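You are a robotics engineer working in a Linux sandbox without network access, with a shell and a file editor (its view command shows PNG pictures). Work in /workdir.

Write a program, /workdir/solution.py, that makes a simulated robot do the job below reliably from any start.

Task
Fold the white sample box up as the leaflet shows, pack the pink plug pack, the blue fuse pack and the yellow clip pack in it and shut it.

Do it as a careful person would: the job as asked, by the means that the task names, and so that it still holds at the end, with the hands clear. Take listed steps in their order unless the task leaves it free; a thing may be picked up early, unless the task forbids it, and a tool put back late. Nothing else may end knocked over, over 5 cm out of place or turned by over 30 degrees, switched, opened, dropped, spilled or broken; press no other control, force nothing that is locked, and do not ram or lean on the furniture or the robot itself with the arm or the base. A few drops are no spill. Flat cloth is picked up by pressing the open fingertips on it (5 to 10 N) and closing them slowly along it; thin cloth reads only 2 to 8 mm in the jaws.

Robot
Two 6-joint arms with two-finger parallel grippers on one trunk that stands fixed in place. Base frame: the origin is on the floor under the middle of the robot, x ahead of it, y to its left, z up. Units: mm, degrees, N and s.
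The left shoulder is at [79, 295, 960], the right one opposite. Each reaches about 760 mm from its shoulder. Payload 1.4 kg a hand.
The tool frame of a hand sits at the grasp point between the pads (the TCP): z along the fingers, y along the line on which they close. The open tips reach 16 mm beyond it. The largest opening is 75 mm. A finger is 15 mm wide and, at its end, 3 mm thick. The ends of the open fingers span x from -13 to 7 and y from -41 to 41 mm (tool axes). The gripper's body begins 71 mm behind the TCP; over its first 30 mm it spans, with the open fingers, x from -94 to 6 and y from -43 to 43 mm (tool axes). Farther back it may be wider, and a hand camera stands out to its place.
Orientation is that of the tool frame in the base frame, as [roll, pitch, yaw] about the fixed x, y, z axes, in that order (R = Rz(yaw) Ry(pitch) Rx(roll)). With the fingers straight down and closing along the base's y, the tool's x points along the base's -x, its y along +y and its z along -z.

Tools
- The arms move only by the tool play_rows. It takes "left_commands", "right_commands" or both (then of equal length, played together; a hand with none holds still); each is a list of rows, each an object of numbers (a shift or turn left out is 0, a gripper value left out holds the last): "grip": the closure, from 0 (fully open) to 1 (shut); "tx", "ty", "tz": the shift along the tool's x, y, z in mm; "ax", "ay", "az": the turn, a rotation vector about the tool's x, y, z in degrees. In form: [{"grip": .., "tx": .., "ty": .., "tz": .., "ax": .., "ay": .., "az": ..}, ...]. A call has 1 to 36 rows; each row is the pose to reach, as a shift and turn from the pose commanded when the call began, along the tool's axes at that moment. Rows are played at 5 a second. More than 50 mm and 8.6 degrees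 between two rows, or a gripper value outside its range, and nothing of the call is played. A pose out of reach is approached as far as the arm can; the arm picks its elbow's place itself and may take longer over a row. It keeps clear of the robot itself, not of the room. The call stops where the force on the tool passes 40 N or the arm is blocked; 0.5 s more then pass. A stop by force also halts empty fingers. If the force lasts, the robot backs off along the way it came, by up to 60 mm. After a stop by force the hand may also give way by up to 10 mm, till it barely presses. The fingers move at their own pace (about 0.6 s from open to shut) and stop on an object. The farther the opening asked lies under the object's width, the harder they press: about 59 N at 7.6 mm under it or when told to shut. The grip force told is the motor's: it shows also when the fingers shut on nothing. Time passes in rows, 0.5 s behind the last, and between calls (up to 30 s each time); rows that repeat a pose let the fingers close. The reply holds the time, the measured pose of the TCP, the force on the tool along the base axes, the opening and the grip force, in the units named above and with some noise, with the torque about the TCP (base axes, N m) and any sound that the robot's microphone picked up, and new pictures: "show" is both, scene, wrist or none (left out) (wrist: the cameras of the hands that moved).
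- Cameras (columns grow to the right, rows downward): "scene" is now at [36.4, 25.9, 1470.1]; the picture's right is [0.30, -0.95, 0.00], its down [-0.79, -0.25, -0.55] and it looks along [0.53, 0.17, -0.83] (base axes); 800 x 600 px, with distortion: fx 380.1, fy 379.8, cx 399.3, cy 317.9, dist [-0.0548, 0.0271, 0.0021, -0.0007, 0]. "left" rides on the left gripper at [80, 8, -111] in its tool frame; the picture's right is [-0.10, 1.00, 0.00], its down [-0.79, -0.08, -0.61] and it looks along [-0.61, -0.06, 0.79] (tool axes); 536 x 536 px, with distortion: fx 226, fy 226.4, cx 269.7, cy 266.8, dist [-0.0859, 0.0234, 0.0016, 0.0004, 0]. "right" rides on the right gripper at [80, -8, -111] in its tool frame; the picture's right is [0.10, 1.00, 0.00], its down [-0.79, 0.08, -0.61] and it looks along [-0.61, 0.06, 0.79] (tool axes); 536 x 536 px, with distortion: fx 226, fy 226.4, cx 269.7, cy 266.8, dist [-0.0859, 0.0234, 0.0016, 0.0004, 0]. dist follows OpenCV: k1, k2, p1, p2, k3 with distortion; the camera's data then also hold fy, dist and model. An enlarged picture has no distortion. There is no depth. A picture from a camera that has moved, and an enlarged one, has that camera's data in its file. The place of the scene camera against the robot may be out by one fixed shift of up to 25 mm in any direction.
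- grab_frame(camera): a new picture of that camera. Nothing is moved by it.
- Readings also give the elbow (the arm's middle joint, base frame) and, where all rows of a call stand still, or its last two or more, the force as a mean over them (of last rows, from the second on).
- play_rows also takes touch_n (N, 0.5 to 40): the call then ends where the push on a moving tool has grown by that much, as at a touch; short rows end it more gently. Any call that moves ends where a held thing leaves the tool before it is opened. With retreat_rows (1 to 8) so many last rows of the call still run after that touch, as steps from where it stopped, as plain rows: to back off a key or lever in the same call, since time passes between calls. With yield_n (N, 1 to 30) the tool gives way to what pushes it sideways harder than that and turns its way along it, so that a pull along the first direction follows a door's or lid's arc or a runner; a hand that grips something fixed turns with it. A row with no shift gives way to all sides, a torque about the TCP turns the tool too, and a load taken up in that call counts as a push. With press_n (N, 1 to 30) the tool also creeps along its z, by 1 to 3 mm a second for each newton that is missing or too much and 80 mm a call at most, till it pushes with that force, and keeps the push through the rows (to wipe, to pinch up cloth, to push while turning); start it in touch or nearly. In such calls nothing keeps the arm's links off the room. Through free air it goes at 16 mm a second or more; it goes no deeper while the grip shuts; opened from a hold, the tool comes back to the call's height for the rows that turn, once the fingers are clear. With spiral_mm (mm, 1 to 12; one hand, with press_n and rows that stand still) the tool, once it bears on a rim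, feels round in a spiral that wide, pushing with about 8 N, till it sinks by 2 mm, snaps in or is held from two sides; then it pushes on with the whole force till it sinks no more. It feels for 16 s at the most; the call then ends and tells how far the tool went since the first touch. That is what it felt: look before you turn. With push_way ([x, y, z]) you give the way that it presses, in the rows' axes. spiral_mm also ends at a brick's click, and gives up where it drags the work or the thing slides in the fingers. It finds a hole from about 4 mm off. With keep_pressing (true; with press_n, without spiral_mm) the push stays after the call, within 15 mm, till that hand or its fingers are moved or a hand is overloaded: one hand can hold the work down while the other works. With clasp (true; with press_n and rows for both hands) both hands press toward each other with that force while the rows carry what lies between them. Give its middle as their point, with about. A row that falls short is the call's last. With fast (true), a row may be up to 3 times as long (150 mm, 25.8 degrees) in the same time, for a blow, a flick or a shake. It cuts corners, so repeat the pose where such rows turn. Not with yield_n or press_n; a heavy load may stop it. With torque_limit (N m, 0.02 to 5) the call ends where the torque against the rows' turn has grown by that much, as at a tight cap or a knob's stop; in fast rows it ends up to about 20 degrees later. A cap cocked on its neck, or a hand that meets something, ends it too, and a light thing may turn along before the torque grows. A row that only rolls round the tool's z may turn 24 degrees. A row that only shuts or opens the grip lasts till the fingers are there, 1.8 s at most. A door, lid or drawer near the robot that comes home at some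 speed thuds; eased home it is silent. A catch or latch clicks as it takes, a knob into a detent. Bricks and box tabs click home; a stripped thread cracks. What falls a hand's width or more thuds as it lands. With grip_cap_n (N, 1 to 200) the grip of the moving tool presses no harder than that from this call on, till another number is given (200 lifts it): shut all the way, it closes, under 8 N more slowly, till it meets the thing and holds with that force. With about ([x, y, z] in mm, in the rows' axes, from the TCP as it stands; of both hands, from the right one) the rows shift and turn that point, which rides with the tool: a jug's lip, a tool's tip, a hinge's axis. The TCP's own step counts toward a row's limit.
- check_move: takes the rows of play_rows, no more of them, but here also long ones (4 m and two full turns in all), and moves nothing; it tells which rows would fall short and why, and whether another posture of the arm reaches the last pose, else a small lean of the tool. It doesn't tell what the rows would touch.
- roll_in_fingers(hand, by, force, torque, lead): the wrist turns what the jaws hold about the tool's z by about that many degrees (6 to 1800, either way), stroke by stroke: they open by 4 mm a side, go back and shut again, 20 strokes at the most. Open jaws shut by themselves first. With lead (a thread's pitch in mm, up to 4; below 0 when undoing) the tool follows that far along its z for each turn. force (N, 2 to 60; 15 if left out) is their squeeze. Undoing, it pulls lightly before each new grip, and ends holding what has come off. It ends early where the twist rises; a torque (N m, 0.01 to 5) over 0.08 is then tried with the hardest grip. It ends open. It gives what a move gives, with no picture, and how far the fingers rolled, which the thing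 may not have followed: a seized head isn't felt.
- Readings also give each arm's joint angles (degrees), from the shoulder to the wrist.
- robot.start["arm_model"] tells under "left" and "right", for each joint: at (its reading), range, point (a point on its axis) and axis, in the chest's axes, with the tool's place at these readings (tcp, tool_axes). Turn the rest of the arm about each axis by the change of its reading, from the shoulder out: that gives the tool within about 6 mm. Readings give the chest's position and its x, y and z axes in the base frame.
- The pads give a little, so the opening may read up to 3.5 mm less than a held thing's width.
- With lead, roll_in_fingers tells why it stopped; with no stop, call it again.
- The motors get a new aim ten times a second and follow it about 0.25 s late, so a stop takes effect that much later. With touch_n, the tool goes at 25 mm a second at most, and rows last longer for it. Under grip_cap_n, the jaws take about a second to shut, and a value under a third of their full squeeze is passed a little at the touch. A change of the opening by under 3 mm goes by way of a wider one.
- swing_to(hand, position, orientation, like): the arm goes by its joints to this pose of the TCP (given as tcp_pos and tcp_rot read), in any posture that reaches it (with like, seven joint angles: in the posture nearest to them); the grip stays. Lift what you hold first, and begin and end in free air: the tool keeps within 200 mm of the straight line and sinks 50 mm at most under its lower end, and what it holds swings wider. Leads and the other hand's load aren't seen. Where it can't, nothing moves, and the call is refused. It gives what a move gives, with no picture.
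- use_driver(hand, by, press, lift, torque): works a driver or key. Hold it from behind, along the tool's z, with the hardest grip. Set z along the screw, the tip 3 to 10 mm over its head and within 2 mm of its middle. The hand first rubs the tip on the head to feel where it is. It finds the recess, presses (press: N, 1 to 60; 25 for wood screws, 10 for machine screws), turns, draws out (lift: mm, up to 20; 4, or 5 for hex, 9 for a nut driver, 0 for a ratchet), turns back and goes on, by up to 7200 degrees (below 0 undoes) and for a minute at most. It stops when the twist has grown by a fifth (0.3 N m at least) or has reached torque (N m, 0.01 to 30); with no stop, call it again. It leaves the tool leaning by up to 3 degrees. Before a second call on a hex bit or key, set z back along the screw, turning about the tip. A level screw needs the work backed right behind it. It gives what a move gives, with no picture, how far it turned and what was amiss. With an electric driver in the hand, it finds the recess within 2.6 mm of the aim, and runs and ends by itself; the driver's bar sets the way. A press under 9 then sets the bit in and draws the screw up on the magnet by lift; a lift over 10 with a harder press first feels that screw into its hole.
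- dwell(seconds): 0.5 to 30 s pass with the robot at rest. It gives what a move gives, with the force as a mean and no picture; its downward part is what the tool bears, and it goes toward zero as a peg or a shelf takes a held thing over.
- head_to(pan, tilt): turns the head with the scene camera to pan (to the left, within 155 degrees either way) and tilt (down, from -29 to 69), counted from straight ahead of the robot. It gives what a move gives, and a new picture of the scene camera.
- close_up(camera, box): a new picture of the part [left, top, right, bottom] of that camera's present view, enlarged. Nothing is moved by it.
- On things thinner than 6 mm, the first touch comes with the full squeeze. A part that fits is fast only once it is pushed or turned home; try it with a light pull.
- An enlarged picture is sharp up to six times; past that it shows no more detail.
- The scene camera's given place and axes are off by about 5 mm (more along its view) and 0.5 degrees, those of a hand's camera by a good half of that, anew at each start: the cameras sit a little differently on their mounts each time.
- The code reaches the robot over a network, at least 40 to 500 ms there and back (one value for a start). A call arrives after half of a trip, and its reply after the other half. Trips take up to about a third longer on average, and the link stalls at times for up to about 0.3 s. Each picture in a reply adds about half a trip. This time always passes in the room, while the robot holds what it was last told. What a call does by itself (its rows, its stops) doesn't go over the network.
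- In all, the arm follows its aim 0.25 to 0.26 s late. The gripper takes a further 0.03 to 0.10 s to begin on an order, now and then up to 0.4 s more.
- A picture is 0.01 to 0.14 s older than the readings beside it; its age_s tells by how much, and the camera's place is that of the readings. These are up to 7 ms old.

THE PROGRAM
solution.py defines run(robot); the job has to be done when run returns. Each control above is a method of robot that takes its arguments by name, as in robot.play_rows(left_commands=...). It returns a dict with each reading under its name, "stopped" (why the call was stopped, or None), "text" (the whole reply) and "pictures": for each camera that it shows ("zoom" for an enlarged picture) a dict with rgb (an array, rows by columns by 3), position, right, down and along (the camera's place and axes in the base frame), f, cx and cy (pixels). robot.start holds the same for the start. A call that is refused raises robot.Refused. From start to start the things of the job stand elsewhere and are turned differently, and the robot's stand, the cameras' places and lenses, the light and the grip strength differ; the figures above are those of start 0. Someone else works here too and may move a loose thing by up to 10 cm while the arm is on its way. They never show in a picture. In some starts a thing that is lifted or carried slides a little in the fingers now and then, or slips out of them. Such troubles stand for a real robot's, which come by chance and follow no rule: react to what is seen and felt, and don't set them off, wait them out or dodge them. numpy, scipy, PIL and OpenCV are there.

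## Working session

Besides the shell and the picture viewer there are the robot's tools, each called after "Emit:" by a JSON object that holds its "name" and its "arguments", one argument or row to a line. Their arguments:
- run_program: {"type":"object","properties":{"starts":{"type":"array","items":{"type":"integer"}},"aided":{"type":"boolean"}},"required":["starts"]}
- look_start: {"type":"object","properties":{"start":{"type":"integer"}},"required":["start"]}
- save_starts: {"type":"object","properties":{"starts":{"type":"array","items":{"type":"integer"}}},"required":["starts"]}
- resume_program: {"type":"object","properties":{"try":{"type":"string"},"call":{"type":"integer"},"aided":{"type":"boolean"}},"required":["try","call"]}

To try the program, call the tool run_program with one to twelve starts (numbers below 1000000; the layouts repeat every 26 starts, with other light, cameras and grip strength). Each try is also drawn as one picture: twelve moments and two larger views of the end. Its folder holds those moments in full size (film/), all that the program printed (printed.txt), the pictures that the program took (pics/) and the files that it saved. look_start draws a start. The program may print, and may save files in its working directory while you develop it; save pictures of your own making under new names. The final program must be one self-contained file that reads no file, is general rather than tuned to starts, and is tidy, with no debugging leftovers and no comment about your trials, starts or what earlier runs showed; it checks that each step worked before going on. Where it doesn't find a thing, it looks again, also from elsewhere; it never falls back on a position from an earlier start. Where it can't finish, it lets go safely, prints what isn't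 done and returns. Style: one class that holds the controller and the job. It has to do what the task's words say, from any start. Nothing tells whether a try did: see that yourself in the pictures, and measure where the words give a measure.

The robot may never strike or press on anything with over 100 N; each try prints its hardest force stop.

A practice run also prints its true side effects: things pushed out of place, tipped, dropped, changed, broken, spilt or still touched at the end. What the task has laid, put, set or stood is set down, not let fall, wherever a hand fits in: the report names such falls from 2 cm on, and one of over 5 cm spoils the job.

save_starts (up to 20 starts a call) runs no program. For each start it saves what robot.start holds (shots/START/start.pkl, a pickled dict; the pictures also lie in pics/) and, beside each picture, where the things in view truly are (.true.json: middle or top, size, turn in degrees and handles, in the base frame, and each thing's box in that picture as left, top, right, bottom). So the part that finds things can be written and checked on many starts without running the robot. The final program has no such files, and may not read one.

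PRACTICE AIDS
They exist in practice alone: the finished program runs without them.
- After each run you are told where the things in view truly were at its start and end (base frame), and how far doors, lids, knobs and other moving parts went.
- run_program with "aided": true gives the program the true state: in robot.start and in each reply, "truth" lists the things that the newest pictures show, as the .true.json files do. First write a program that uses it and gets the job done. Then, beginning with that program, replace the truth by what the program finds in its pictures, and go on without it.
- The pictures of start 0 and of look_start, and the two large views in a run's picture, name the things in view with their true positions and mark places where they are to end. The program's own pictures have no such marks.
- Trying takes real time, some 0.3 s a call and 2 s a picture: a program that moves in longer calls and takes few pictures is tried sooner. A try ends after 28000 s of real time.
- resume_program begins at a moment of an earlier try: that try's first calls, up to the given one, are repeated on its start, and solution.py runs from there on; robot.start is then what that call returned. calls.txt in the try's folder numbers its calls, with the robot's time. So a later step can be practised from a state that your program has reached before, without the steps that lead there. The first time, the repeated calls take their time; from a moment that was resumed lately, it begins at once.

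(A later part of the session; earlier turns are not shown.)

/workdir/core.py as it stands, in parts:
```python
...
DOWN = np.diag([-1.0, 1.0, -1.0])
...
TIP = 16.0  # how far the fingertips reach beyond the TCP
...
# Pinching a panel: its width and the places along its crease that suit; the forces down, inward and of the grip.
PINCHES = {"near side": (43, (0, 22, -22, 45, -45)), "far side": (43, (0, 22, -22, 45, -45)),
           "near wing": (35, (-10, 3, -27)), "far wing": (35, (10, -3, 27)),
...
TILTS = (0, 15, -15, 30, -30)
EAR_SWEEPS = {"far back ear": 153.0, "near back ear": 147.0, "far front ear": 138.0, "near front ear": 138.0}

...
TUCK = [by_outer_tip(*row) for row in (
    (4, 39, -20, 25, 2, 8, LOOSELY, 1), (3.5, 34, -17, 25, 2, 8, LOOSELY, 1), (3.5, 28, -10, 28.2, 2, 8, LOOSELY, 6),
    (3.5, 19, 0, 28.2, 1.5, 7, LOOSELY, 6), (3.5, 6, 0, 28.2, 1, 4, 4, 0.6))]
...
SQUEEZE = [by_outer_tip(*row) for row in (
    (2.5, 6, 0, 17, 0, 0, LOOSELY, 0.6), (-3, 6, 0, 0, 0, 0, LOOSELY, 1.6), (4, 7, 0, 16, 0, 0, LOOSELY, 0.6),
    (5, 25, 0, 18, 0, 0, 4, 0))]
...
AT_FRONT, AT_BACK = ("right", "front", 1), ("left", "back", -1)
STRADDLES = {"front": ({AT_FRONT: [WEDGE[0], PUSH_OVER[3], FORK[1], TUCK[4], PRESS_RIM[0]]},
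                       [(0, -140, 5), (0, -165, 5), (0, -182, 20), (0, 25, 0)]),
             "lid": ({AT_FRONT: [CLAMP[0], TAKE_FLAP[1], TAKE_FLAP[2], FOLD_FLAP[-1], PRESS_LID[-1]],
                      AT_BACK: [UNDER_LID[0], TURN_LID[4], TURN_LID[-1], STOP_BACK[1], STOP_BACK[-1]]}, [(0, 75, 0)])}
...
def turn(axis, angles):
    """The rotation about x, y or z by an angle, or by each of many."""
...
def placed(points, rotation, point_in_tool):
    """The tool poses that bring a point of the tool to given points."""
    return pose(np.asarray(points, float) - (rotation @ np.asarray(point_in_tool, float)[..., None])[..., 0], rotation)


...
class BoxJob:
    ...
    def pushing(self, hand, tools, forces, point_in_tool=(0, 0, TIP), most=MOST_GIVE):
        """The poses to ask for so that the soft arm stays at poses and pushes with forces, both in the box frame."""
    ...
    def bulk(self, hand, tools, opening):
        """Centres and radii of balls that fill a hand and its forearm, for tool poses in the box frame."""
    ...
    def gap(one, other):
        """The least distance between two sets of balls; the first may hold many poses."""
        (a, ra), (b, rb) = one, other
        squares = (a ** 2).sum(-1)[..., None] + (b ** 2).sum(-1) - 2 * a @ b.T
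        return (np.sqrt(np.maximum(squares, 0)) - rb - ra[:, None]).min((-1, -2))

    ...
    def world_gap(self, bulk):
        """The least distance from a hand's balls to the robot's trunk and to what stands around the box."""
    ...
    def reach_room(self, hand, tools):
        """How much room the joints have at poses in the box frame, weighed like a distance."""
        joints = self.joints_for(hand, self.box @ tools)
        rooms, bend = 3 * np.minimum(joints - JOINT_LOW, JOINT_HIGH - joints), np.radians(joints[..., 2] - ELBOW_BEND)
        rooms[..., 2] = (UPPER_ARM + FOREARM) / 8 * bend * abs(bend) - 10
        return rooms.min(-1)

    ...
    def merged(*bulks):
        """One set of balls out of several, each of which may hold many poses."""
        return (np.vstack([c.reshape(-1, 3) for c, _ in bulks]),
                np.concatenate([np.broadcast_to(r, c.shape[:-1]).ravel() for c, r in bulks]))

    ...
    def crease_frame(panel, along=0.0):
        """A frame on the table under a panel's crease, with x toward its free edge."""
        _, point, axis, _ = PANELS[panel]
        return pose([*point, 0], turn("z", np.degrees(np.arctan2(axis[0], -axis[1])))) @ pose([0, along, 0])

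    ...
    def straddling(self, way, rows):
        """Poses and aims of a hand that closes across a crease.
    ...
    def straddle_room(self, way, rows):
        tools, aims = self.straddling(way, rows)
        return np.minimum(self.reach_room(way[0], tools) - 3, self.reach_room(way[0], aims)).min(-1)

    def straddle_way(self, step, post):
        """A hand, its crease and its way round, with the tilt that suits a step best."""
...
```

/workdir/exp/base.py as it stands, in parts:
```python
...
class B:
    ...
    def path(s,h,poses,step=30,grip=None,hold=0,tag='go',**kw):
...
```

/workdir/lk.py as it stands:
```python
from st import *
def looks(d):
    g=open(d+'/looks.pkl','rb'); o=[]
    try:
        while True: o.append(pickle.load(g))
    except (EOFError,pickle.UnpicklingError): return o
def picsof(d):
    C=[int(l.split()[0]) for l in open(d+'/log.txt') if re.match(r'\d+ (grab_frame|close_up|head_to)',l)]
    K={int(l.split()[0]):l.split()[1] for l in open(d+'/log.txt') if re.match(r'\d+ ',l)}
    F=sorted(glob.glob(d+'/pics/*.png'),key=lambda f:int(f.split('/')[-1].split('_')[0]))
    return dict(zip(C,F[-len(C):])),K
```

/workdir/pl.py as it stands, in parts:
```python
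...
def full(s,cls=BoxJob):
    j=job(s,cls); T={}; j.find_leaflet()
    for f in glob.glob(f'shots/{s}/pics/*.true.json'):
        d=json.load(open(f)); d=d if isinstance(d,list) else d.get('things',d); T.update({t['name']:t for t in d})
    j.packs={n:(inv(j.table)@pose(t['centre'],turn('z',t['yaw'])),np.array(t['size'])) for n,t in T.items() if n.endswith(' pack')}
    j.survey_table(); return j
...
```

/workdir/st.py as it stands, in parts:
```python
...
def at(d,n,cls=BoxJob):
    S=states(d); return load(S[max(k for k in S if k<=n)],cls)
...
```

```bash
cd /workdir; cat > fy.py <<'E'
import sys,glob,re
for d in sorted(glob.glob('runs/'+sys.argv[1])):
    L=open(d+'/log.txt').read().split('press 2')[1:]
    for a in [a for a in L if 'follow' in a]:
        a='follow'+a.split('follow',1)[1].split(' LOOK ')[0]
        out=[]
        for k,st in enumerate(a.split('follow')[1:]):
            T=[]
            for l in st.split('\n'):
                m=re.match(r'# (\d+) +r \[ *(\S+) +(\S+) +(\S+) *\] F \[ *(\S+) +(\S+) +(\S+) *\] w(\d+)(.*)',l)
                if m:
                    g=dict(re.findall(r'(\w+)=(-?\d+)',m[9])); T.append(('%s+%s'%(g.get('rim','?'),g.get('inner','?')),'(%s,%s)'%(g.get('NS','?'),g.get('FS','?')))); n=m[1]
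            if not T: continue
            if k==0 and len(sys.argv)>2: out.append(' '.join(dict.fromkeys(t[0] for t in T))+T[-1][1]); break
            out.append(''.join(T[-1]))
        if len(sys.argv)<3 or len(out[0].split('+')[0])<2: print(d[14:],n,' '.join(out))
E
python3 fy.py '075_*'; python3 fy.py '07[45]_*' x
```

```text
26 348 80+73(92,92) 65+98(92,92) 70+110(92,92) 46+66(92,92) 46+66(92,92)
26 449 67+98(88,92) 66+99(89,92) 72+108(90,92) 46+66(90,92) 46+66(91,92)
26 550 68+96(90,92) 65+98(90,92) 71+109(89,92) 71+108(89,92) 89+90(90,92)
27 377 97+57(92,90) 79+100(91,89) 80+100(91,89) 80+98(91,89) 80+98(91,89)
28 363 98+55(92,90) 71+92(92,91) 71+109(92,90)
28 419 79+100(92,90) 80+99(92,90) 80+100(92,90) 80+99(92,90) 93+86(92,90)
29 325 98+55(92,92) 71+91(92,92) 72+101(92,92) 58+64(92,92) 58+64(92,92)
29 416 75+91(92,92) 70+90(92,92) 71+103(92,92) 57+65(92,92) 58+65(92,92)
29 513 75+92(92,91) 70+90(92,91) 75+106(92,91) 76+102(92,91) 81+98(92,91)
30 336 70+83(92,88) 59+103(92,89) 65+115(92,89) 40+68(92,89) 40+68(92,91)
30 439 59+105(92,92) 55+106(92,92) 60+119(92,92) 40+71(92,92) 40+71(92,92)
30 534 60+108(92,90) 54+107(92,90) 62+118(92,90) 40+71(92,90) 40+71(92,91)
30 631 58+108(92,89) 54+108(90,89) 60+119(90,89) 40+71(90,89) 40+71(91,90)
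30 722 57+108(92,88) 53+107(92,89) 60+119(92,89) 40+72(92,89) 40+72(92,91)
31 340 97+55(92,90) 70+91(92,90) 77+104(92,90) 78+101(92,90) 87+92(92,90)
32 379 97+56(92,91) 70+91(92,92) 70+108(92,91) 57+65(92,91) 57+65(92,92)
32 480 72+94(92,92) 70+92(92,92) 72+109(92,92) 71+107(92,92) 72+107(92,92)
32 528 76+102(92,91) 78+101(92,91) 80+100(92,91) 80+99(92,92) 85+94(92,92)
33 356 98+55(92,92) 71+93(92,92) 70+108(92,92) 57+64(92,92) 57+65(92,92)
33 439 75+92(92,92) 70+92(92,92) 70+108(92,92) 57+65(92,92) 57+66(92,92)
33 522 71+96(92,91) 70+92(92,92) 73+108(92,92) 72+106(92,92) 74+105(92,92)
33 582 78+101(92,92) 78+101(92,92) 80+100(92,92) 80+98(92,92) 89+91(92,92)
34 353 98+54(92,92) 72+91(92,92) 71+103(92,92) 58+64(92,92) 55+64(92,92)
34 397 72+52(92,92) 56+69(92,92) 49+76(92,92)
34 490 78+88(91,90) 72+91(92,90) 70+106(92,90) 57+64(92,90) 57+65(92,91)
34 582 77+89(91,88) 70+106(92,89) 81+99(92,89) 82+97(92,89) 90+89(92,89)
35 331 90+69(92,91) 70+108(92,91) 70+110(92,91) 56+65(92,92) 57+65(92,92)
35 420 74+92(92,91) 69+88(92,91) 72+108(92,91) 72+106(92,92) 73+106(92,92)
35 486 77+102(92,91) 78+101(92,91) 82+99(92,91) 82+97(92,91) 83+96(92,91)
35 541 83+96(92,89) 83+96(92,89) 83+97(92,89) 83+96(92,90) 84+95(92,90)
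35 603 84+95(92,90) 84+94(92,90) 86+95(92,90) 86+93(92,90) 86+93(92,91)
37 325 79+75(92,90) 66+95(91,88) 78+102(92,88) 77+102(92,88) 80+98(92,89)
38 366 98+55(92,92) 70+108(92,92) 82+98(92,92) 82+97(92,92) 84+95(92,92)
0 325 6+16 7+17 14+27 44+35 70+37 72+40 98+46 98+55(92,92)
10 296 8+10 9+10 18+16 18+17 42+22 70+22 97+22 98+27 98+48 98+53(92,90)
12 317 4+21 5+23 10+30 12+31 12+32 21+42 70+41 72+44 84+55 96+56 97+56(92,92)
2 347 5+14 6+15 13+22 42+31 71+31 73+32 98+34 98+52 98+55(92,90)
4 296 2+15 3+15 4+17 9+20 10+21 28+29 68+28 71+30 95+34 98+46 98+51(92,90)
6 376 4+13 5+13 8+16 9+16 10+16 19+22 67+21 69+21 98+36 99+46 99+50(92,92)
7 317 9+23 10+24 15+32 32+43 69+44 71+45 86+54 97+56 97+55 90+66 90+64(92,90)
26 300 3+18 4+18 5+19 12+30 14+32 39+38 70+40 71+42 79+70 80+73(92,92)
28 347 7+13 9+14 16+22 49+28 72+30 86+31 98+38 98+55(92,90)
30 286 3+32 4+33 4+34 8+40 16+56 54+58 66+61 70+75 70+83(92,88)
31 292 6+16 7+17 10+19 12+20 12+21 13+22 23+28 68+28 82+32 97+34 98+52 97+55(92,90)
32 337 6+23 7+24 12+32 28+45 69+45 71+47 97+54 97+57 97+56(92,91)
33 312 6+14 7+14 8+15 15+23 42+30 70+32 72+34 97+35 99+51 98+55(92,92)
34 311 7+12 8+12 18+22 19+22 53+26 71+30 82+34 98+35 99+52 98+54(92,92)
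35 295 9+6 10+6 16+10 41+16 77+15 98+16 98+54 98+55 90+69(92,91)
37 275 4+25 6+29 12+38 31+51 68+51 70+56 79+77 79+75(92,90)
38 326 8+16 9+17 14+23 15+24 33+34 73+32 83+35 99+41 98+54 98+55(92,92)
```

```bash
cd /workdir
cat > /tmp/a.py <<'E'
import sys; sys.path.insert(0,'/workdir')
from lk import *
from multiprocessing import Pool
def one(d):
    txt=open(d+'/log.txt').read(); i=txt.index('press 2'); n=int(re.findall(r'\n(\d+) ',txt[:i])[-1])
    j=at(d,n); j.angle.update({"front": 90, "rim": 90, "near side": 88, "far side": 88, "near front ear": 90, "far front ear": 90})
    way=j.straddle_way('front',AT_FRONT); out=[]
    for along in (0,-25,25):
        w=(way[0],j.crease_frame('front',along),*way[2:])
        tools,aims=j.straddling(w,[SQUEEZE[1]]); work=j.merged(j.bulk('right',tools,16))
        xs=np.array([-58,-45,45,58])
        spot,wy,lean,spin=(a.ravel() for a in np.meshgrid(range(4),np.arange(0,360,15),np.arange(10,59,8),np.arange(0,360,30)))
        R=turn('z',wy)@turn('y',lean)@turn('z',spin)@DOWN
        corners=np.c_[np.clip(-40*R[:,2,:2],(-6,-2.7),(7,2.7)),np.full(len(spot),TIP)]
        T=placed(np.c_[xs[spot],0*spot-56,0*spot+48],R,corners); A=j.pushing('left',T,[0,0,-26],most=np.inf)
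        give=norm((A-T)[:,:3,3],axis=1)
        room=np.minimum(j.reach_room('left',T),j.reach_room('left',A)+12); ok=np.flatnonzero(room>8)
        b=j.bulk('left',T[ok],0); g=j.gap(b,work); ga=j.gap(j.bulk('left',A[ok],0),work); wg=j.world_gap(b)
        m=np.min([g,ga+2,wg+20,0*g+40],0)-0.15*lean[ok]-0.1*give[ok]; k=m.argmax(); K=ok[k]
        out.append('a%d(r%.0f): x%d way%d lean%d spin%d gap%.0f/%.0f give%.0f'%(along,j.straddle_room(w,STRADDLES['front'][0][AT_FRONT][1:]),xs[spot[K]],wy[K],lean[K],spin[K],g[k],ga[k],give[K]))
    return d[14:]+' tilt%d '%way[3]+' | '.join(out)
with Pool(2) as p:
    for l in p.imap(one,sorted(glob.glob('runs/075_*'))): print(l)
E
OMP_NUM_THREADS=1 python3 /tmp/a.py
```

```text
26 tilt8 a0(r-20): x-58 way120 lean58 spin300 gap40/75 give109 | a-25(r-8): x-58 way135 lean58 spin300 gap22/52 give118 | a25(r-37): x-45 way105 lean58 spin300 gap42/87 give112
27 tilt28 a0(r20): x58 way75 lean58 spin0 gap24/20 give196 | a-25(r40): x58 way75 lean58 spin210 gap35/50 give176 | a25(r-0): x-58 way105 lean58 spin300 gap28/104 give171
28 tilt12 a0(r23): x-58 way120 lean58 spin300 gap39/163 give246 | a-25(r45): x58 way75 lean58 spin330 gap14/51 give214 | a25(r1): x-58 way90 lean58 spin330 gap39/98 give193
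29 tilt28 a0(r20): x58 way60 lean58 spin0 gap27/24 give182 | a-25(r43): x58 way75 lean58 spin240 gap41/86 give177 | a25(r-3): x-58 way105 lean58 spin300 gap28/120 give191
30 tilt32 a0(r22): x58 way60 lean58 spin30 gap32/34 give149 | a-25(r41): x58 way30 lean26 spin60 gap39/37 give125 | a25(r2): x-58 way105 lean58 spin330 gap26/45 give140
31 tilt28 a0(r11): x58 way60 lean58 spin30 gap26/26 give140 | a-25(r28): x58 way45 lean42 spin60 gap40/43 give131 | a25(r-6): x-58 way105 lean58 spin330 gap32/37 give123
32 tilt24 a0(r23): x-58 way120 lean58 spin300 gap26/66 give145 | a-25(r37): x58 way75 lean58 spin30 gap30/43 give168 | a25(r8): x-58 way105 lean58 spin330 gap32/34 give134
33 tilt8 a0(r32): x-58 way120 lean58 spin300 gap40/138 give206 | a-25(r51): x-58 way105 lean58 spin330 gap18/65 give185 | a25(r13): x-58 way90 lean50 spin330 gap38/79 give172
34 tilt8 a0(r64): x-58 way120 lean58 spin300 gap40/93 give136 | a-25(r76): x-58 way120 lean58 spin330 gap22/24 give141 | a25(r51): x-45 way105 lean50 spin330 gap41/45 give139
35 tilt24 a0(r4): x58 way60 lean58 spin0 gap22/29 give196 | a-25(r27): x58 way75 lean58 spin270 gap34/99 give190 | a25(r-20): x-58 way105 lean58 spin300 gap31/141 give215
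37 tilt28 a0(r21): x58 way60 lean58 spin30 gap26/30 give148 | a-25(r39): x58 way45 lean42 spin60 gap40/49 give138 | a25(r3): x-58 way105 lean58 spin330 gap32/42 give136
38 tilt32 a0(r21): x58 way75 lean58 spin330 gap28/39 give191 | a-25(r42): x58 way75 lean58 spin210 gap42/52 give178 | a25(r0): x-58 way105 lean58 spin300 gap23/104 give177
```

```bash
cd /workdir; cat > /tmp/a.py <<'E'
import sys; sys.path.insert(0,'/workdir')
from lk import *
for d in sorted(glob.glob('runs/075_*')):
    o=[]
    for L in looks(d):
        T=L['truth']
        if T.get('front',0)>30: o.append('f%.0f:%.1f,%.1f'%(T['front'],T.get('near side',0),T.get('far side',0))+(' E%.0f,%.0f'%(T.get('near front ear',0),T.get('far front ear',0)) if not o else ''))
    print(d[14:],' '.join(dict.fromkeys(o)))
E
python3 /tmp/a.py; ./tf 075_start27 322 350
```

```text
26 
27 
28 
29 
30 
31 
32 
33 
34 
35 
37 
38 
323 r [-0.4 -45.8 7.7][-0 -1 4] w27 f90 r97 i58 E90 90 S92 90 | 325 r [2.9 -47 5.5][0 0 2] w31 f90 r97 i52 E90 90 S92 90 
327 r [4.4 -47.7 5.5][-0 0 1] w27 f90 r97 i58 E90 90 S92 91 | 328  2 (right hand): the held thing left the tool; the commanded pose is now
329 r [5.9 -47.3 6.1][3 2 -0] w32 f88 r95 i53 E90 90 S90 90 | 331 l [-7.1 24.7 33.2][2 -1 18] w52 f88 r97 i59 E90 90 S92 90 
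333 r [7 -46.7 6.1][-1 0 1] w28 f88 r97 i57 E90 90 S92 90 | == r [-13 25 0 18 0 0]
334 | 4 (right hand): the held thing left the tool; the commanded pose is now    335 r [7.5 -51.5 8.2][3 2 -0] w20 f89 r75 i94 E90 90 S88 88 
337 l [-8.1 24.5 33.4][1 -2 20] w52 f89 r77 i92 E90 90 S91 89 | 339 r [7.1 -52.1 7.8][2 1 -0] w17 f89 r77 i92 E90 90 S91 89 
341 r [7.3 -55.8 7.9][3 3 -0] w9 f90 r71 i109 E90 90 S91 89 | 343 r [4.3 -57.6 8 ][-0 0 -0] w16 f90 r77 i101 E90 90 S91 89 
345 r [5.2 -57.1 25.3][-0 -0 -2] w18 f89 r79 i100 E90 90 S91 89 | == r [-3 7 0 0 0 24]
347 r [6.4 -55.8 29.6][-0 0 0] w9 f90 r79 i101 E90 90 S91 89 | 348 heard: click, click'] 
349 r [3.5 -56.7 26.2][-1 1 20] w9 f90 r80 i100 E90 90 S91 89 | 
```

```bash
cd /workdir; for d in runs/075_*; do grep -B8 'ASTRAY.*stopped' $d/log.txt | grep 'pinch\|stopped in\|stopped' | grep -v ASTRAY | sed "s/^/${d#runs/075_start} /; s/play_rows.*\[.stopped//; s/array//; s/; the commanded.*//; s/  */ /g" | cut -c1-100 | paste - - ; done; grep -B3 -A12 'ASTRAY.*pink' runs/075_start31/log.txt | grep '^#' | cut -c1-130 | head -50
```

```text
26 # pinch rim 30 ('left', ([ 0. , -104.6]), (1, 15)) inset 24	26 222 in row 17 (left hand): the held thing left the tool
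27 # pinch rim 30 ('left', ([ 0. , -104.6]), (1, 30)) inset 24	27 233 in row 16 (left hand): the held thing left the tool
27 487 in row 8 (left hand): the held thing left the tool	
28 # pinch rim 30 ('right', ([ 0. , -104.6]), (1, 15)) inset 24	28 258 in row 27 (right hand): the held thing left the tool
28 362 in row 5 (right hand): the force on the tool passed its limit at 40 N (the readings are from 	
29 # pinch rim 30 ('left', ([ 0. , -104.6]), (1, 30)) inset 24	29 190 in row 18 (left hand): the held thing left the tool
29 # pinch rim 30 ('left', ([ 0. , -104.6]), (1, 30)) inset 24	29 199 in row 18 (left hand): the held thing left the tool
30 # pinch far side 30 ('left', ([71.5, 0. ]), (-1, 0)) inset 30	30 84 in row 32 (left hand): the force on the tool passed its limit at 40 N (the readings are from a
30 # pinch rim 30 ('left', ([ 0. , -104.6]), (1, 15)) inset 24	30 182 in row 18 (left hand): the held thing left the tool
32 # pinch near side 30 ('left', ([-71.5, -22. ]), (-1, 0)) inset 27	32 43 in row 16 (left hand): the force on the tool passed its limit at 42 N (the readings are from a
32 # pinch near side 26 ('left', ([-71.5, 0. ]), (1, 0)) inset 29	32 52 in row 15 (left hand): the force on the tool passed its limit at 40 N (the readings are from a
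32 # pinch near side 26 ('left', ([-71.5, 0. ]), (1, 0)) inset 32	32 61 in row 14 (left hand): the force on the tool passed its limit at 42 N (the readings are from a
32 # pinch rim 30 ('left', ([ 0. , -104.6]), (1, 15)) inset 24	32 245 in row 17 (left hand): the held thing left the tool
32 # pinch rim 30 ('left', ([ 0. , -104.6]), (1, 15)) inset 24	32 254 in row 16 (left hand): the held thing left the tool
33 # pinch near side 30 ('left', ([-71.5, 22. ]), (-1, 15)) inset 29	33 54 in row 2 (left hand): the force on the tool passed its limit at 40 N (the readings are from af
33 # pinch rim 30 ('right', ([ 0. , -104.6]), (1, 15)) inset 24	33 237 in row 24 (right hand): the held thing left the tool
34 396 in row 6 (right hand): the force on the tool passed its limit at 42 N (the readings are from 	
35 # pinch rim 30 ('right', ([ 0. , -104.6]), (1, 30)) inset 24	35 197 in row 17 (right hand): the held thing left the tool
37 # pinch near side 30 ('left', ([-71.5, 0. ]), (1, 0)) inset 27	37 44 in row 3 (left hand): the force on the tool passed its limit at 40 N (the readings are from af
37 # pinch rim 30 ('left', ([ 0. , -104.6]), (1, 15)) inset 24	37 185 in row 18 (left hand): the held thing left the tool
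38 # pinch rim 30 ('left', ([ 0. , -104.6]), (1, 15)) inset 24	38 224 in row 18 (left hand): the held thing left the tool
# 423     l [ -67.  -204.6   60.1] F [ 2. -1.  1.] w75  
# 424   pack pink 14 False
# 424   ASTRAY Astray the pink plug pack is not where it was
# 426 LOOK t935/1233/97 0.8  [-36.   -2.5   4.1]  
# 427   pack pink  False
# 427   pack blue  (array([ -16.7, -314.4,  -17.8]), array([50, 30, 18]))
# 427   pack yell  (array([  35.2, -256. ,   56.6]), array([55, 40, 19]))
# 428   pack pink  False
# 429   pack pink  (array([ -68.3, -203.6,   55.3]), array([62, 36, 19]))
#   carry pink plug pack left 36 lean 7 [-25.  23.   0.]
# 461     l [-241.7 -341.2    3.9] F [-0.  4.  0.] w55  
# 462     l [-241.3 -343.7    3.8] F [ 0. -0.  0.] w0  
# 462   ASTRAY Astray the pink plug pack was missed
# 464 LOOK t997/1305/102 0.8  [-43.5  -3.6   2.6]  
# 465   pack pink  False
# 465   pack blue  (array([  -0.2, -314.1,  -15.5]), array([50, 30, 18]))
# 465   pack yell  (array([  49.8, -254.6,   57.1]), array([55, 40, 19]))
# 466   pack pink  False
# 467   pack pink  False
# 472     l [-34.6  19.4  19.1] F [-1. -1.  7.] w47  
# 473     l [-30.3  15.3  22.1] F [-1. -0.  8.] w0  
# 473   ASTRAY Astray the pink plug pack was missed
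# 476 LOOK t1020/1337/105 0.8  [-43.5  -3.6   2.6]  
# 477   pack pink  False
# 477   pack blue  (array([  -0.2, -314.1,  -15.6]), array([50, 30, 18]))
# 477   pack yell  (array([  49.4, -254.2,   57.9]), array([55, 40, 19]))
# 478   pack pink  False
# 479   pack pink  False
```

```bash
cd /workdir; ls; wc -l src/*; cat src/00_head*
```

```text
a_.py
b
ba.pkl
ba.py
ba2.py
build.py
cal2.py
core.py
dev.py
dry.py
dry2.py
ed.py
exp
fy.py
fz.py
gf.py
k.py
kin.py
lg
lk.py
log.txt
mont.py
off.py
pics
pl.py
rect.py
replay.py
runs
shots
solution.py
sq
sqz.py
src
src_ctx10
src_ctx11
src_ctx12
src_ctx6
src_ctx7
src_ctx9
st.py
start0
stiff.py
tf
tl
top.py
tr
tw.py
vt.py
vt2.py
vt3.py
vt4.py
vt5.py
vt6.py
wm
   284 src/00_head.py
   165 src/10_arm.py
   127 src/15_room.py
   278 src/20_see.py
   205 src/25_look.py
    71 src/30_hold.py
    85 src/35_shift.py
   119 src/40_fold.py
    93 src/45_ears.py
    92 src/50_front.py
   199 src/60_packs.py
    59 src/70_lid.py
    42 src/80_job.py
   148 src/90_dev.py
  1967 total
"""Fold the white sample box, pack the three packs in it and shut it.

Frames: "base" is the robot's; "table" lies in the table top where the flat blank was first seen; "box" rides
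on the underside of the box's floor, with y toward the lid and z up. Units are mm, degrees and N.
"""
from functools import cache
from itertools import product

import cv2
import numpy as np
from numpy.linalg import inv, norm
from scipy.ndimage import map_coordinates
from scipy.optimize import least_squares
from scipy.spatial.distance import cdist
from scipy.spatial.transform import Rotation

HANDS = ("left", "right")

# The arm's links, and its joints' ranges from the shoulder to the wrist.
SHOULDER_OUT, UPPER_ARM, FOREARM, ELBOW_BEND, WRIST_LINK = 20.0, 264.0, 252.2, 13.76, 74.0
WRIST_TO_TCP = np.array([44.0, 0.0, 166.3])
JOINT_LOW = np.array([-140.0, -88.0, 26.0, -88.0, -88.0, -118.0])
JOINT_HIGH = np.array([140.0, 118.0, 175.0, 88.0, 88.0, 118.0])
JOINT_STIFFNESS = np.array([70.0, 70.0, 45.0, 12.5, 10.5, 10.5])  # N m / rad
JOINT_LAG = np.array([0.16, 0.32, 0.28, 0.24, 0.3, 0.27])  # by which friction keeps a joint short of its aim
MOST_GIVE = 102.0  # a call that ends with the hand much farther than this from its aim counts as blocked
PASSING_GIVE = 160.0
MOST_ROWS = 36
ELBOW_STEPS = (9.0, 18.0)  # a row's most for a stretched and for a bent elbow; faster, its friction reads as a force
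DOWN = np.diag([-1.0, 1.0, -1.0])
TRUNK_FRONT, TRUNK_TOP = 168.0, 875.0
LEAFLET_LEAN, TABLE_SIDE = 28.0, 80.0
FULL_OPENING = 75.0
TIP = 16.0  # how far the fingertips reach beyond the TCP
FINGER_BACK = (-22.0, 0.0, 0.0)  # a point between the fingers' slanted backs

# The blank: each panel's parent, a point on its crease, the crease's axis, and its outline when flat.
CARD = 3.0
CREASE_MOMENT = 1.55  # N mm that bend one mm of crease
PANELS = {
    "floor": (None, (0, 0), (1, 0), [(-71.5, -61.5), (71.5, -61.5), (71.5, 61.5), (-71.5, 61.5)]),
    "front": ("floor", (0, -61.5), (-1, 0), [(-72.8, -61.5), (-72.8, -104.6), (72.8, -104.6), (72.8, -61.5)]),
    "rim": ("front", (0, -104.6), (-1, 0), [(-68.7, -104.6), (-68.7, -111.3), (68.7, -111.3), (68.7, -104.6)]),
    "inner": ("rim", (0, -111.3), (-1, 0),
              [(-68.7, -111.3), (-66, -151.1), (-56.7, -151.1), (-54.7, -154), (-23.7, -154), (-21.7, -151.1),
               (21.7, -151.1), (23.7, -154), (54.7, -154), (56.7, -151.1), (66, -151.1), (68.7, -111.3)]),
    "back": ("floor", (0, 61.5), (1, 0), [(71.5, 61.5), (71.5, 104.7), (-71.5, 104.7), (-71.5, 61.5)]),
    "lid": ("back", (0, 104.7), (1, 0), [(67, 104.7), (67, 217.6), (-67, 217.6), (-67, 104.7)]),
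    "flap": ("lid", (0, 217.6), (1, 0), [(62.3, 217.6), (50.7, 252), (-50.7, 252), (-62.3, 217.6)]),
}
for _side, _s in (("far", 1), ("near", -1)):
    for _name, _parent, _point, _axis, _outline in (
            ("side", "floor", (71.5, 0), (0, -1), [(71.5, -58.2), (114.5, -58.2), (114.5, 58.2), (71.5, 58.2)]),
            ("front ear", _side + " side", (94, -58.2), (-1, 0),
             [(75.6, -58.2), (75.6, -113), (103, -113), (112.6, -93), (112.6, -58.2)]),
            ("back ear", _side + " side", (94, 58.2), (1, 0),
             [(112.6, 58.2), (112.6, 88), (103, 108.4), (75.6, 108.4), (75.6, 58.2)]),
            ("wing", "lid", (67, 161), (0, -1),
             [(67, 111), (74, 112.7), (80, 116.8), (87, 123.7), (94, 134.7), (102, 149), (102, 197.2), (67, 210.2)])):
        PANELS[_side + " " + _name] = (_parent, (_s * _point[0], _point[1]), (_axis[0], _s * _axis[1]),
                                       [(_s * x, y) for x, y in _outline][::_s])
SLOTS = [[(x, -56.5), (x, -52), (x + 37, -52), (x + 37, -56.5)] for x in (-57.5, 20.5)]

# The packs: each one's size, and two mixes of red, green and blue that are both large for its colour alone.
PACKS = {"pink plug pack": ((62, 36, 19), [(2, -2, 0), (0, -5, 6)]),
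         "blue fuse pack": ((50, 30, 18), [(-1, 0, 1), (0, -2, 2)]),
         "yellow clip pack": ((55, 40, 19), [(0, 0.8, -0.8), (-2, 3, 0)])}
# Where they go in the box, each with its turn; mirrored will do as well. They have to leave room for the wings and flap.
BERTHS = {"pink plug pack": (25, 23, 0), "blue fuse pack": (26, -23, 0), "yellow clip pack": (-36, 3, 90)}
STOWAGE = [(-63.5, -48), (63.5, -48), (63.5, 56), (-63.5, 56)]
CROWDED_BEYOND, CROWD_HEIGHT = 320.0, 75.0  # this far before the blank's floor, other things stand among the packs
CORNERS = np.array(list(product((-1, 1), repeat=3)))

# How light things look; two that are only one step apart may look alike.
CUT, BACKGROUND, STEEP, LEVEL = range(4)

# Pinching a panel: its width and the places along its crease that suit; the forces down, inward and of the grip.
PINCHES = {"near side": (43, (0, 22, -22, 45, -45)), "far side": (43, (0, 22, -22, 45, -45)),
           "near wing": (35, (-10, 3, -27)), "far wing": (35, (10, -3, 27)),
           "flap": (34.4, (0, 20, -20, 38, -38)), "rim": (46.5, (0,))}
PINCH_PUSH, PINCH_PULL, PINCH_GRIP = 22.0, 10.0, 15.0
TILTS = (0, 15, -15, 30, -30)
EAR_SWEEPS = {"far back ear": 153.0, "near back ear": 147.0, "far front ear": 138.0, "near front ear": 138.0}

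# Strokes across a crease: the inner fingertip's place (outward, up), the inward roll, the opening, the push (inward,
# down), how near the hand has to come, and how many seconds it stays.
LOOSELY = 99.0


def by_outer_tip(out, up, roll, opening, *others):
    return out - opening * np.cos(np.radians(roll)), up - opening * np.sin(np.radians(roll)), roll, opening, *others


def by_flap(back, rise, flap, off, opening, *others):
    """A row with the outer fingertip some way off the flap, at some angles of the back wall, the lid's rise and the flap."""
    tip = np.exp(1j * np.radians([90, back, 180 - rise, 180 - rise + flap])) @ [1.5, 43.2, 112.9, 21.5 - (1.5 + off) * 1j]
    return by_outer_tip(-123 - tip.real, tip.imag, rise - 65, opening, *others)


# The front wall: feeling for the table; getting under the wall's end and lifting it; pushing that end over or, if it is
# bent far, taking it between the fingers; squeezing the two walls together; pulling the inner one down into the slots.
FEEL_TABLE = [(108, 25, -45, 0, 0, 0, LOOSELY, 0), (101, 10, -45, 0, 0, 0, 3, 0), (101, 0, -45, 0, 0, 2, LOOSELY, 0)]
WEDGE = [(99, 3.7, -45, 0, 0, 0, 1.7, 0), (81, 4.2, -45, 0, 1, 0, 6, 0), (66, 20, -45, 0, 2.5, -1.5, 12, 0),
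         (56, 38, -42, 0, 3, -1.5, 10, 0), (46, 50, -38, 0, 2, -1.5, 10, 0), (31, 61, -34, 0, 2, -1, 10, 0),
         (14, 68, -30, 0, 2, 0, 10, 0), (-4, 68, -28, 0, 2.5, 1, 6, 1), (20, 68, -30, 0, 0, 0, LOOSELY, 0),
         (64, 62, -35, 0, 0, 0, LOOSELY, 0)]
PUSH_OVER = [(70, 58, -35, 0, 0, 0, LOOSELY, 0), (31, 59, -34, 10, 1, 0, 8, 0), (14, 66, -29, 20, 1.5, 0, 8, 0),
             (-2, 67, -24, 25, 2, 1, 5, 0), (-13, 64, -22, 25, 3, 2.5, 4, 0), (-17, 56, -22, 25, 3, 7, LOOSELY, 0)]
TUCK = [by_outer_tip(*row) for row in (
    (4, 39, -20, 25, 2, 8, LOOSELY, 1), (3.5, 34, -17, 25, 2, 8, LOOSELY, 1), (3.5, 28, -10, 28.2, 2, 8, LOOSELY, 6),
    (3.5, 19, 0, 28.2, 1.5, 7, LOOSELY, 6), (3.5, 6, 0, 28.2, 1, 4, 4, 0.6))]
FORK = [by_outer_tip(*row) for row in (
    (85, 50, -48, 20, 0, 0, LOOSELY, 0), (58, 20, -50, 20, 0, 0, 3, 0), (40, 27, -50, 20, 1, 0, 8, 0),
    (25, 33, -50, 20, 1.5, 0, 9, 0), (14, 35, -50, 20, 2.5, 0, 9, 0), (5, 35, -48, 30, 4, 0, 4, 0),
    (3, 36, -35, 30, 5, 0, LOOSELY, 0), (3, 37, -18, 22, 4.5, 2, LOOSELY, 0.6), (3, 35, 0, 18, 4, 8, LOOSELY, 20),
    (3.5, 20, 0, 20, 2, 6, LOOSELY, 0.6), (3.5, 6, 0, 20, 1, 4, 4, 0.6))]
ASTRIDE = [by_outer_tip(*row) for row in ((10, 66, 0, 40, 0, 0, LOOSELY, 0), (8, 7, 0, 36, 0, 0, 3, 0))]
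SQUEEZE = [by_outer_tip(*row) for row in (
    (2.5, 6, 0, 17, 0, 0, LOOSELY, 0.6), (-3, 6, 0, 0, 0, 0, LOOSELY, 1.6), (4, 7, 0, 16, 0, 0, LOOSELY, 0.6),
    (5, 25, 0, 18, 0, 0, 4, 0))]
PULL_DOWN = [(-3, 25, 0, 0, 0, 0, LOOSELY, 1.4), (-3, 16, 0, 0, 0, 12, LOOSELY, 0.4), (-3, 7, 0, 0, 0, 24, LOOSELY, 2)]
LEAVE_WALL = [by_outer_tip(*row) for row in (
    (-3, 7, 0, 0, 0, 12, LOOSELY, 1), (-3, 7, 0, 0, 0, 1, LOOSELY, 0), (10, 9, 0, 32, 0, 0, LOOSELY, 0.6),
    (14, 64, 0, 55, 0, 0, LOOSELY, 0))]
PRESS_RIM = [(-5, 58, 0, 0, 0, 0, 1.5, 0), (-5, 50, 0, 0, 0, 0, 1.5, 0), (-5, 46, 0, 0, 0, 2, LOOSELY, 0),
             (-5, 46, 0, 0, 0, 10, LOOSELY, 0.4), (-5, 46, 0, 0, 0, 20, LOOSELY, 1), (-5, 60, 0, 0, 0, 0, LOOSELY, 0)]

# The lid. The right hand tips the box by its front wall, keeps it from sliding, and then takes the lid's corner
# between its fingertips to fold the flap in. The left hand gets under the lid, turns it over, and then backs the box.
CLAMP = [(-17, 62, 0, 27, 0, 0, LOOSELY, 0), (-17, 52, 0, 27, 0, 0, 2.5, 0), (-17, 27, 0, 27, 0, 0, 3, 0),
         (-3.3, 27, 0, 0, 0, 0, LOOSELY, 1)]
TIP_BOX = [(3.4, 31, -14, 0, 0, -1.5, LOOSELY, 0)]
HOLD_BOX = [(-3.3, 27, 0, 0, 0, 0, 2, 0), (-3.3, 27, 0, 0, 0, 12, LOOSELY, 0)]
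STOP_FRONT = [by_outer_tip(*row) for row in (
    (-3.3, 27, 0, 0, 1.5, 0, LOOSELY, 0), (2, 27, 0, 24, 1, 0, LOOSELY, 0.6), (2, 40, -5, 28, 1, 0, LOOSELY, 0),
    (2.5, 38, -25, 38, 1.5, 0, LOOSELY, 0), (3.5, 35, -48, 36, 1.5, 0, LOOSELY, 0), (3.5, 35, -48, 22, 1.5, 0, LOOSELY, 0.4))]
UNDER_LID = [(188, 44, -45, 0, 0, 0, LOOSELY, 0), (180, 10, -45, 0, 0, 0, 4, 0), (130, 14, -45, 0, 0, 0, 9, 0),
             (122, 45, -45, 0, 0, -1.5, 9, 0)]
LIFT_LID = [(102, 76, -45, 0, 1, -1, 9, 0), (74, 94, -43, 0, 1, -1, 9, 0), (44, 101, -40, 0, 1.5, 0, 9, 0),
            (10, 102, -40, 0, 2, 0, 6, 0), (-12, 100, -42, 0, 2, 0.5, 6, 2), (50, 94, -42, 0, 0, 0, LOOSELY, 0),
            (88, 70, -45, 0, 0, 0, LOOSELY, 0), (140, 55, -45, 0, 0, 0, LOOSELY, 0)]
UNDER_BACK = [(140, 44, -45, 0, 0, 0, LOOSELY, 0), (80, 14, -45, 0, 0, 0, 6, 0), (28, 14, -45, 0, 0.5, 0, 4, 0),
              (24, 24, -45, 0, 1, -2, LOOSELY, 0)]
LIFT_BACK = [(20, 27, -43, 0, 4, -4, 4, 0), (12, 31, -38, 0, 5, -2, 4, 0), (4, 34, -30, 0, 6, 0, 3, 6),
             (40, 22, -45, 0, 0, 0, LOOSELY, 0), (140, 40, -45, 0, 0, 0, LOOSELY, 0)]
TURN_LID = [(165, 55, -45, 0, 0, 0, LOOSELY, 0), (112, 58, -45, 0, 0, 0, LOOSELY, 0), (88, 92, -43, 0, 0.5, 0, 9, 0),
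            (54, 116, -40, 0, 1, 0, 9, 0), (6, 127, -40, 0, 1.5, 0, 9, 0), (-28, 124, -42, 0, 2, 1, 6, 0),
            (-54, 112, -34, 0, 1.5, 1.5, 9, 0), (-70, 92, -28, 0, 1, 2, 3.5, 0)]
STOP_BACK = [(-62, 112, -28, 0, 0, 0, LOOSELY, 0), (30, 100, -12, 0, 0, 0, LOOSELY, 0), (30, 8, -8, 0, 0, 0, 3, 0),
             (12, 4, -8, 0, 0, 0, 2, 0), (12, -2, -8, 0, 0, 3, LOOSELY, 0), (12, 0, -8, 0, 0, 15, LOOSELY, 0)]
TAKE_FLAP = [by_outer_tip(34, 50, -48, 22, 0, 0, LOOSELY, 0), (30, 110, -45, 22, 0, 0, LOOSELY, 0),
             by_flap(91, 32, 58, 22, 34, 0, 0, LOOSELY, 0), by_flap(91, 32, 58, 9, 34, 0, 0, 2, 0),
             by_flap(91, 32, 64, 0, 34, 1.3, 2.2, LOOSELY, 0)]
FOLD_FLAP = [by_flap(89, 31, 74, 0, 34, 2.2, 2.5, 3, 0), by_flap(86, 28, 87, 0, 30.5, 3.2, 2.6, 3, 0),
             by_flap(86, 25, 98, 0, 27, 4, 2.6, 2.5, 0), by_flap(86, 21, 107, 0, 27, 4.8, 2.4, 2, 0),
             by_flap(86, 17, 107, 0, 27, 4.8, 2.2, 2.5, 0), by_flap(86, 13.5, 104, 0, 27, 4.2, 2, LOOSELY, 0)]
PRESS_LID = [by_outer_tip(*row) for row in (
    (-9, 48, -38, 30.5, 1, 2, LOOSELY, 0), (-6.5, 47, -25, 34, 0, 2.5, 3, 0), (-6.5, 46.5, -10, 34, 0, 4, LOOSELY, 0),
    (-6.5, 46, 2.5, 34, 0, 9, LOOSELY, 3), (-6.5, 46, 2.5, 34, 0, 0, LOOSELY, 0), (-6.5, 75, 0, 34, 0, 0, LOOSELY, 0))]

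# Who works at which crease and which way round; the rows and the spots on the table that a step needs room for.
AT_FRONT, AT_BACK = ("right", "front", 1), ("left", "back", -1)
STRADDLES = {"front": ({AT_FRONT: [WEDGE[0], PUSH_OVER[3], FORK[1], TUCK[4], PRESS_RIM[0]]},
                       [(0, -140, 5), (0, -165, 5), (0, -182, 20), (0, 25, 0)]),
             "lid": ({AT_FRONT: [CLAMP[0], TAKE_FLAP[1], TAKE_FLAP[2], FOLD_FLAP[-1], PRESS_LID[-1]],
                      AT_BACK: [UNDER_LID[0], TURN_LID[4], TURN_LID[-1], STOP_BACK[1], STOP_BACK[-1]]}, [(0, 75, 0)])}


class Stuck(Exception):
    """A step that could not be done."""


class Astray(Stuck):
    """An attempt that was broken off; it may be made again after a new look."""


def other(hand):
    return HANDS[hand == "left"]


def turn(axis, angles):
    """The rotation about x, y or z by an angle, or by each of many."""
    k, angles = "xyz".index(axis), np.radians(angles)
    i, j = (k + 1) % 3, (k + 2) % 3
    matrix = np.zeros(np.shape(angles) + (3, 3))
    matrix[..., k, k], matrix[..., i, i], matrix[..., j, j] = 1.0, np.cos(angles), np.cos(angles)
    matrix[..., j, i], matrix[..., i, j] = np.sin(angles), -np.sin(angles)
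    return matrix


def pose(position=(0, 0, 0), rotation=np.eye(3)):
    position, rotation = np.asarray(position, float), np.asarray(rotation, float)
    matrix = np.zeros(np.broadcast_shapes(position.shape[:-1], rotation.shape[:-2]) + (4, 4))
    matrix[..., :3, :3], matrix[..., :3, 3], matrix[..., 3, 3] = rotation, position, 1.0
    return matrix


def from_step(step):
    """The pose of a shift and a rotation vector."""
    step = np.array(step, float)
    return pose(step[..., :3], Rotation.from_rotvec(step[..., 3:], degrees=True).as_matrix())


def to_step(matrix):
    return np.concatenate([matrix[..., :3, 3], Rotation.from_matrix(matrix[..., :3, :3]).as_rotvec(degrees=True)], -1)


def placed(points, rotation, point_in_tool):
    """The tool poses that bring a point of the tool to given points."""
    return pose(np.asarray(points, float) - (rotation @ np.asarray(point_in_tool, float)[..., None])[..., 0], rotation)


def apply(matrix, points):
    return np.asarray(points, float) @ matrix[:3, :3].T + matrix[:3, 3]


def unit(vectors):
    vectors = np.asarray(vectors, float)
    return vectors / np.maximum(norm(vectors, axis=-1, keepdims=True), 1e-9)


def moved_by(matrices, points):
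    """Some points, as each of many poses moves them."""
    return np.asarray(points, float) @ np.swapaxes(matrices[..., :3, :3], -1, -2) + matrices[..., None, :3, 3]


def borders(outline):
    """The lines (a, b, c) around an outline's convex hull, with ax + by + c below zero inside."""
    corners = cv2.convexHull(np.float32(outline)[:, :2].copy())[:, 0].astype(float)
    normals = unit(np.roll(corners, -1, 0) - corners)[:, ::-1] * [1, -1]
    return np.c_[normals, -(corners * normals).sum(1)]


def outside(outline, points):
    """How far points lie outside an outline's convex hull, seen from above."""
    lines = borders(outline)
    return (points[..., :2] @ lines[:, :2].T + lines[:, 2]).max(-1)


def apart(one, other):
    """How unlike two poses are, with a degree weighed like a millimetre."""
    return norm(to_step(inv(one) @ other))


# Out of the scene camera's view; from there the left hand's camera sees the box from its end.
PARKED = {"left": pose([320, 400, 1000], turn("z", -64) @ turn("y", -40) @ DOWN),
          "right": pose([230, -430, 1000], turn("z", 42) @ DOWN)}


class BoxJob:
    """The controller and the job."""

    def __init__(self, robot):
        self.robot = robot
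        self.reading = robot.start
        chest = np.array(robot.start["chest position"])
        self.shoulder = {h: chest + [*robot.start["arm_model"][h]["point"][0][:2], 0.0] for h in HANDS}
        self.command = {h: self.read_pose(h) for h in HANDS}
        self.aimed = {h: self.inverse(h, self.command[h]) for h in HANDS}
        self.lead = {h: np.zeros(6) for h in HANDS}
        self.sag = {h: np.zeros(6) for h in HANDS}
        self.opening = {h: FULL_OPENING for h in HANDS}
        self.holder = None
        self.unsure = set()
        self.joint_error = {h: np.zeros(6) for h in HANDS}
        self.arm_base = {h: pose() for h in HANDS}
        self.mount = {h: inv(self.read_pose(h)) @ self.camera_pose(robot.start["pictures"][h]) for h in HANDS}
        self.mount_error = {h: np.zeros(6) for h in HANDS}
        self.sightings = {h: [] for h in HANDS}
        self.sighted_at = {}
        self.tip_rays = {}
        self.lens = dict(robot.start["pictures"])
        self.scene_base = pose()
        self.table = pose()
        self.box = pose()
        self.leaflet = pose()
        self.angle = dict.fromkeys(PANELS, 0.0)
        self.ground = self.box_points()
        self.packs = {}
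        self.set_down = set()
        self.clear = 0.0
        self.clicks = 0
        self.setbacks = 0
```

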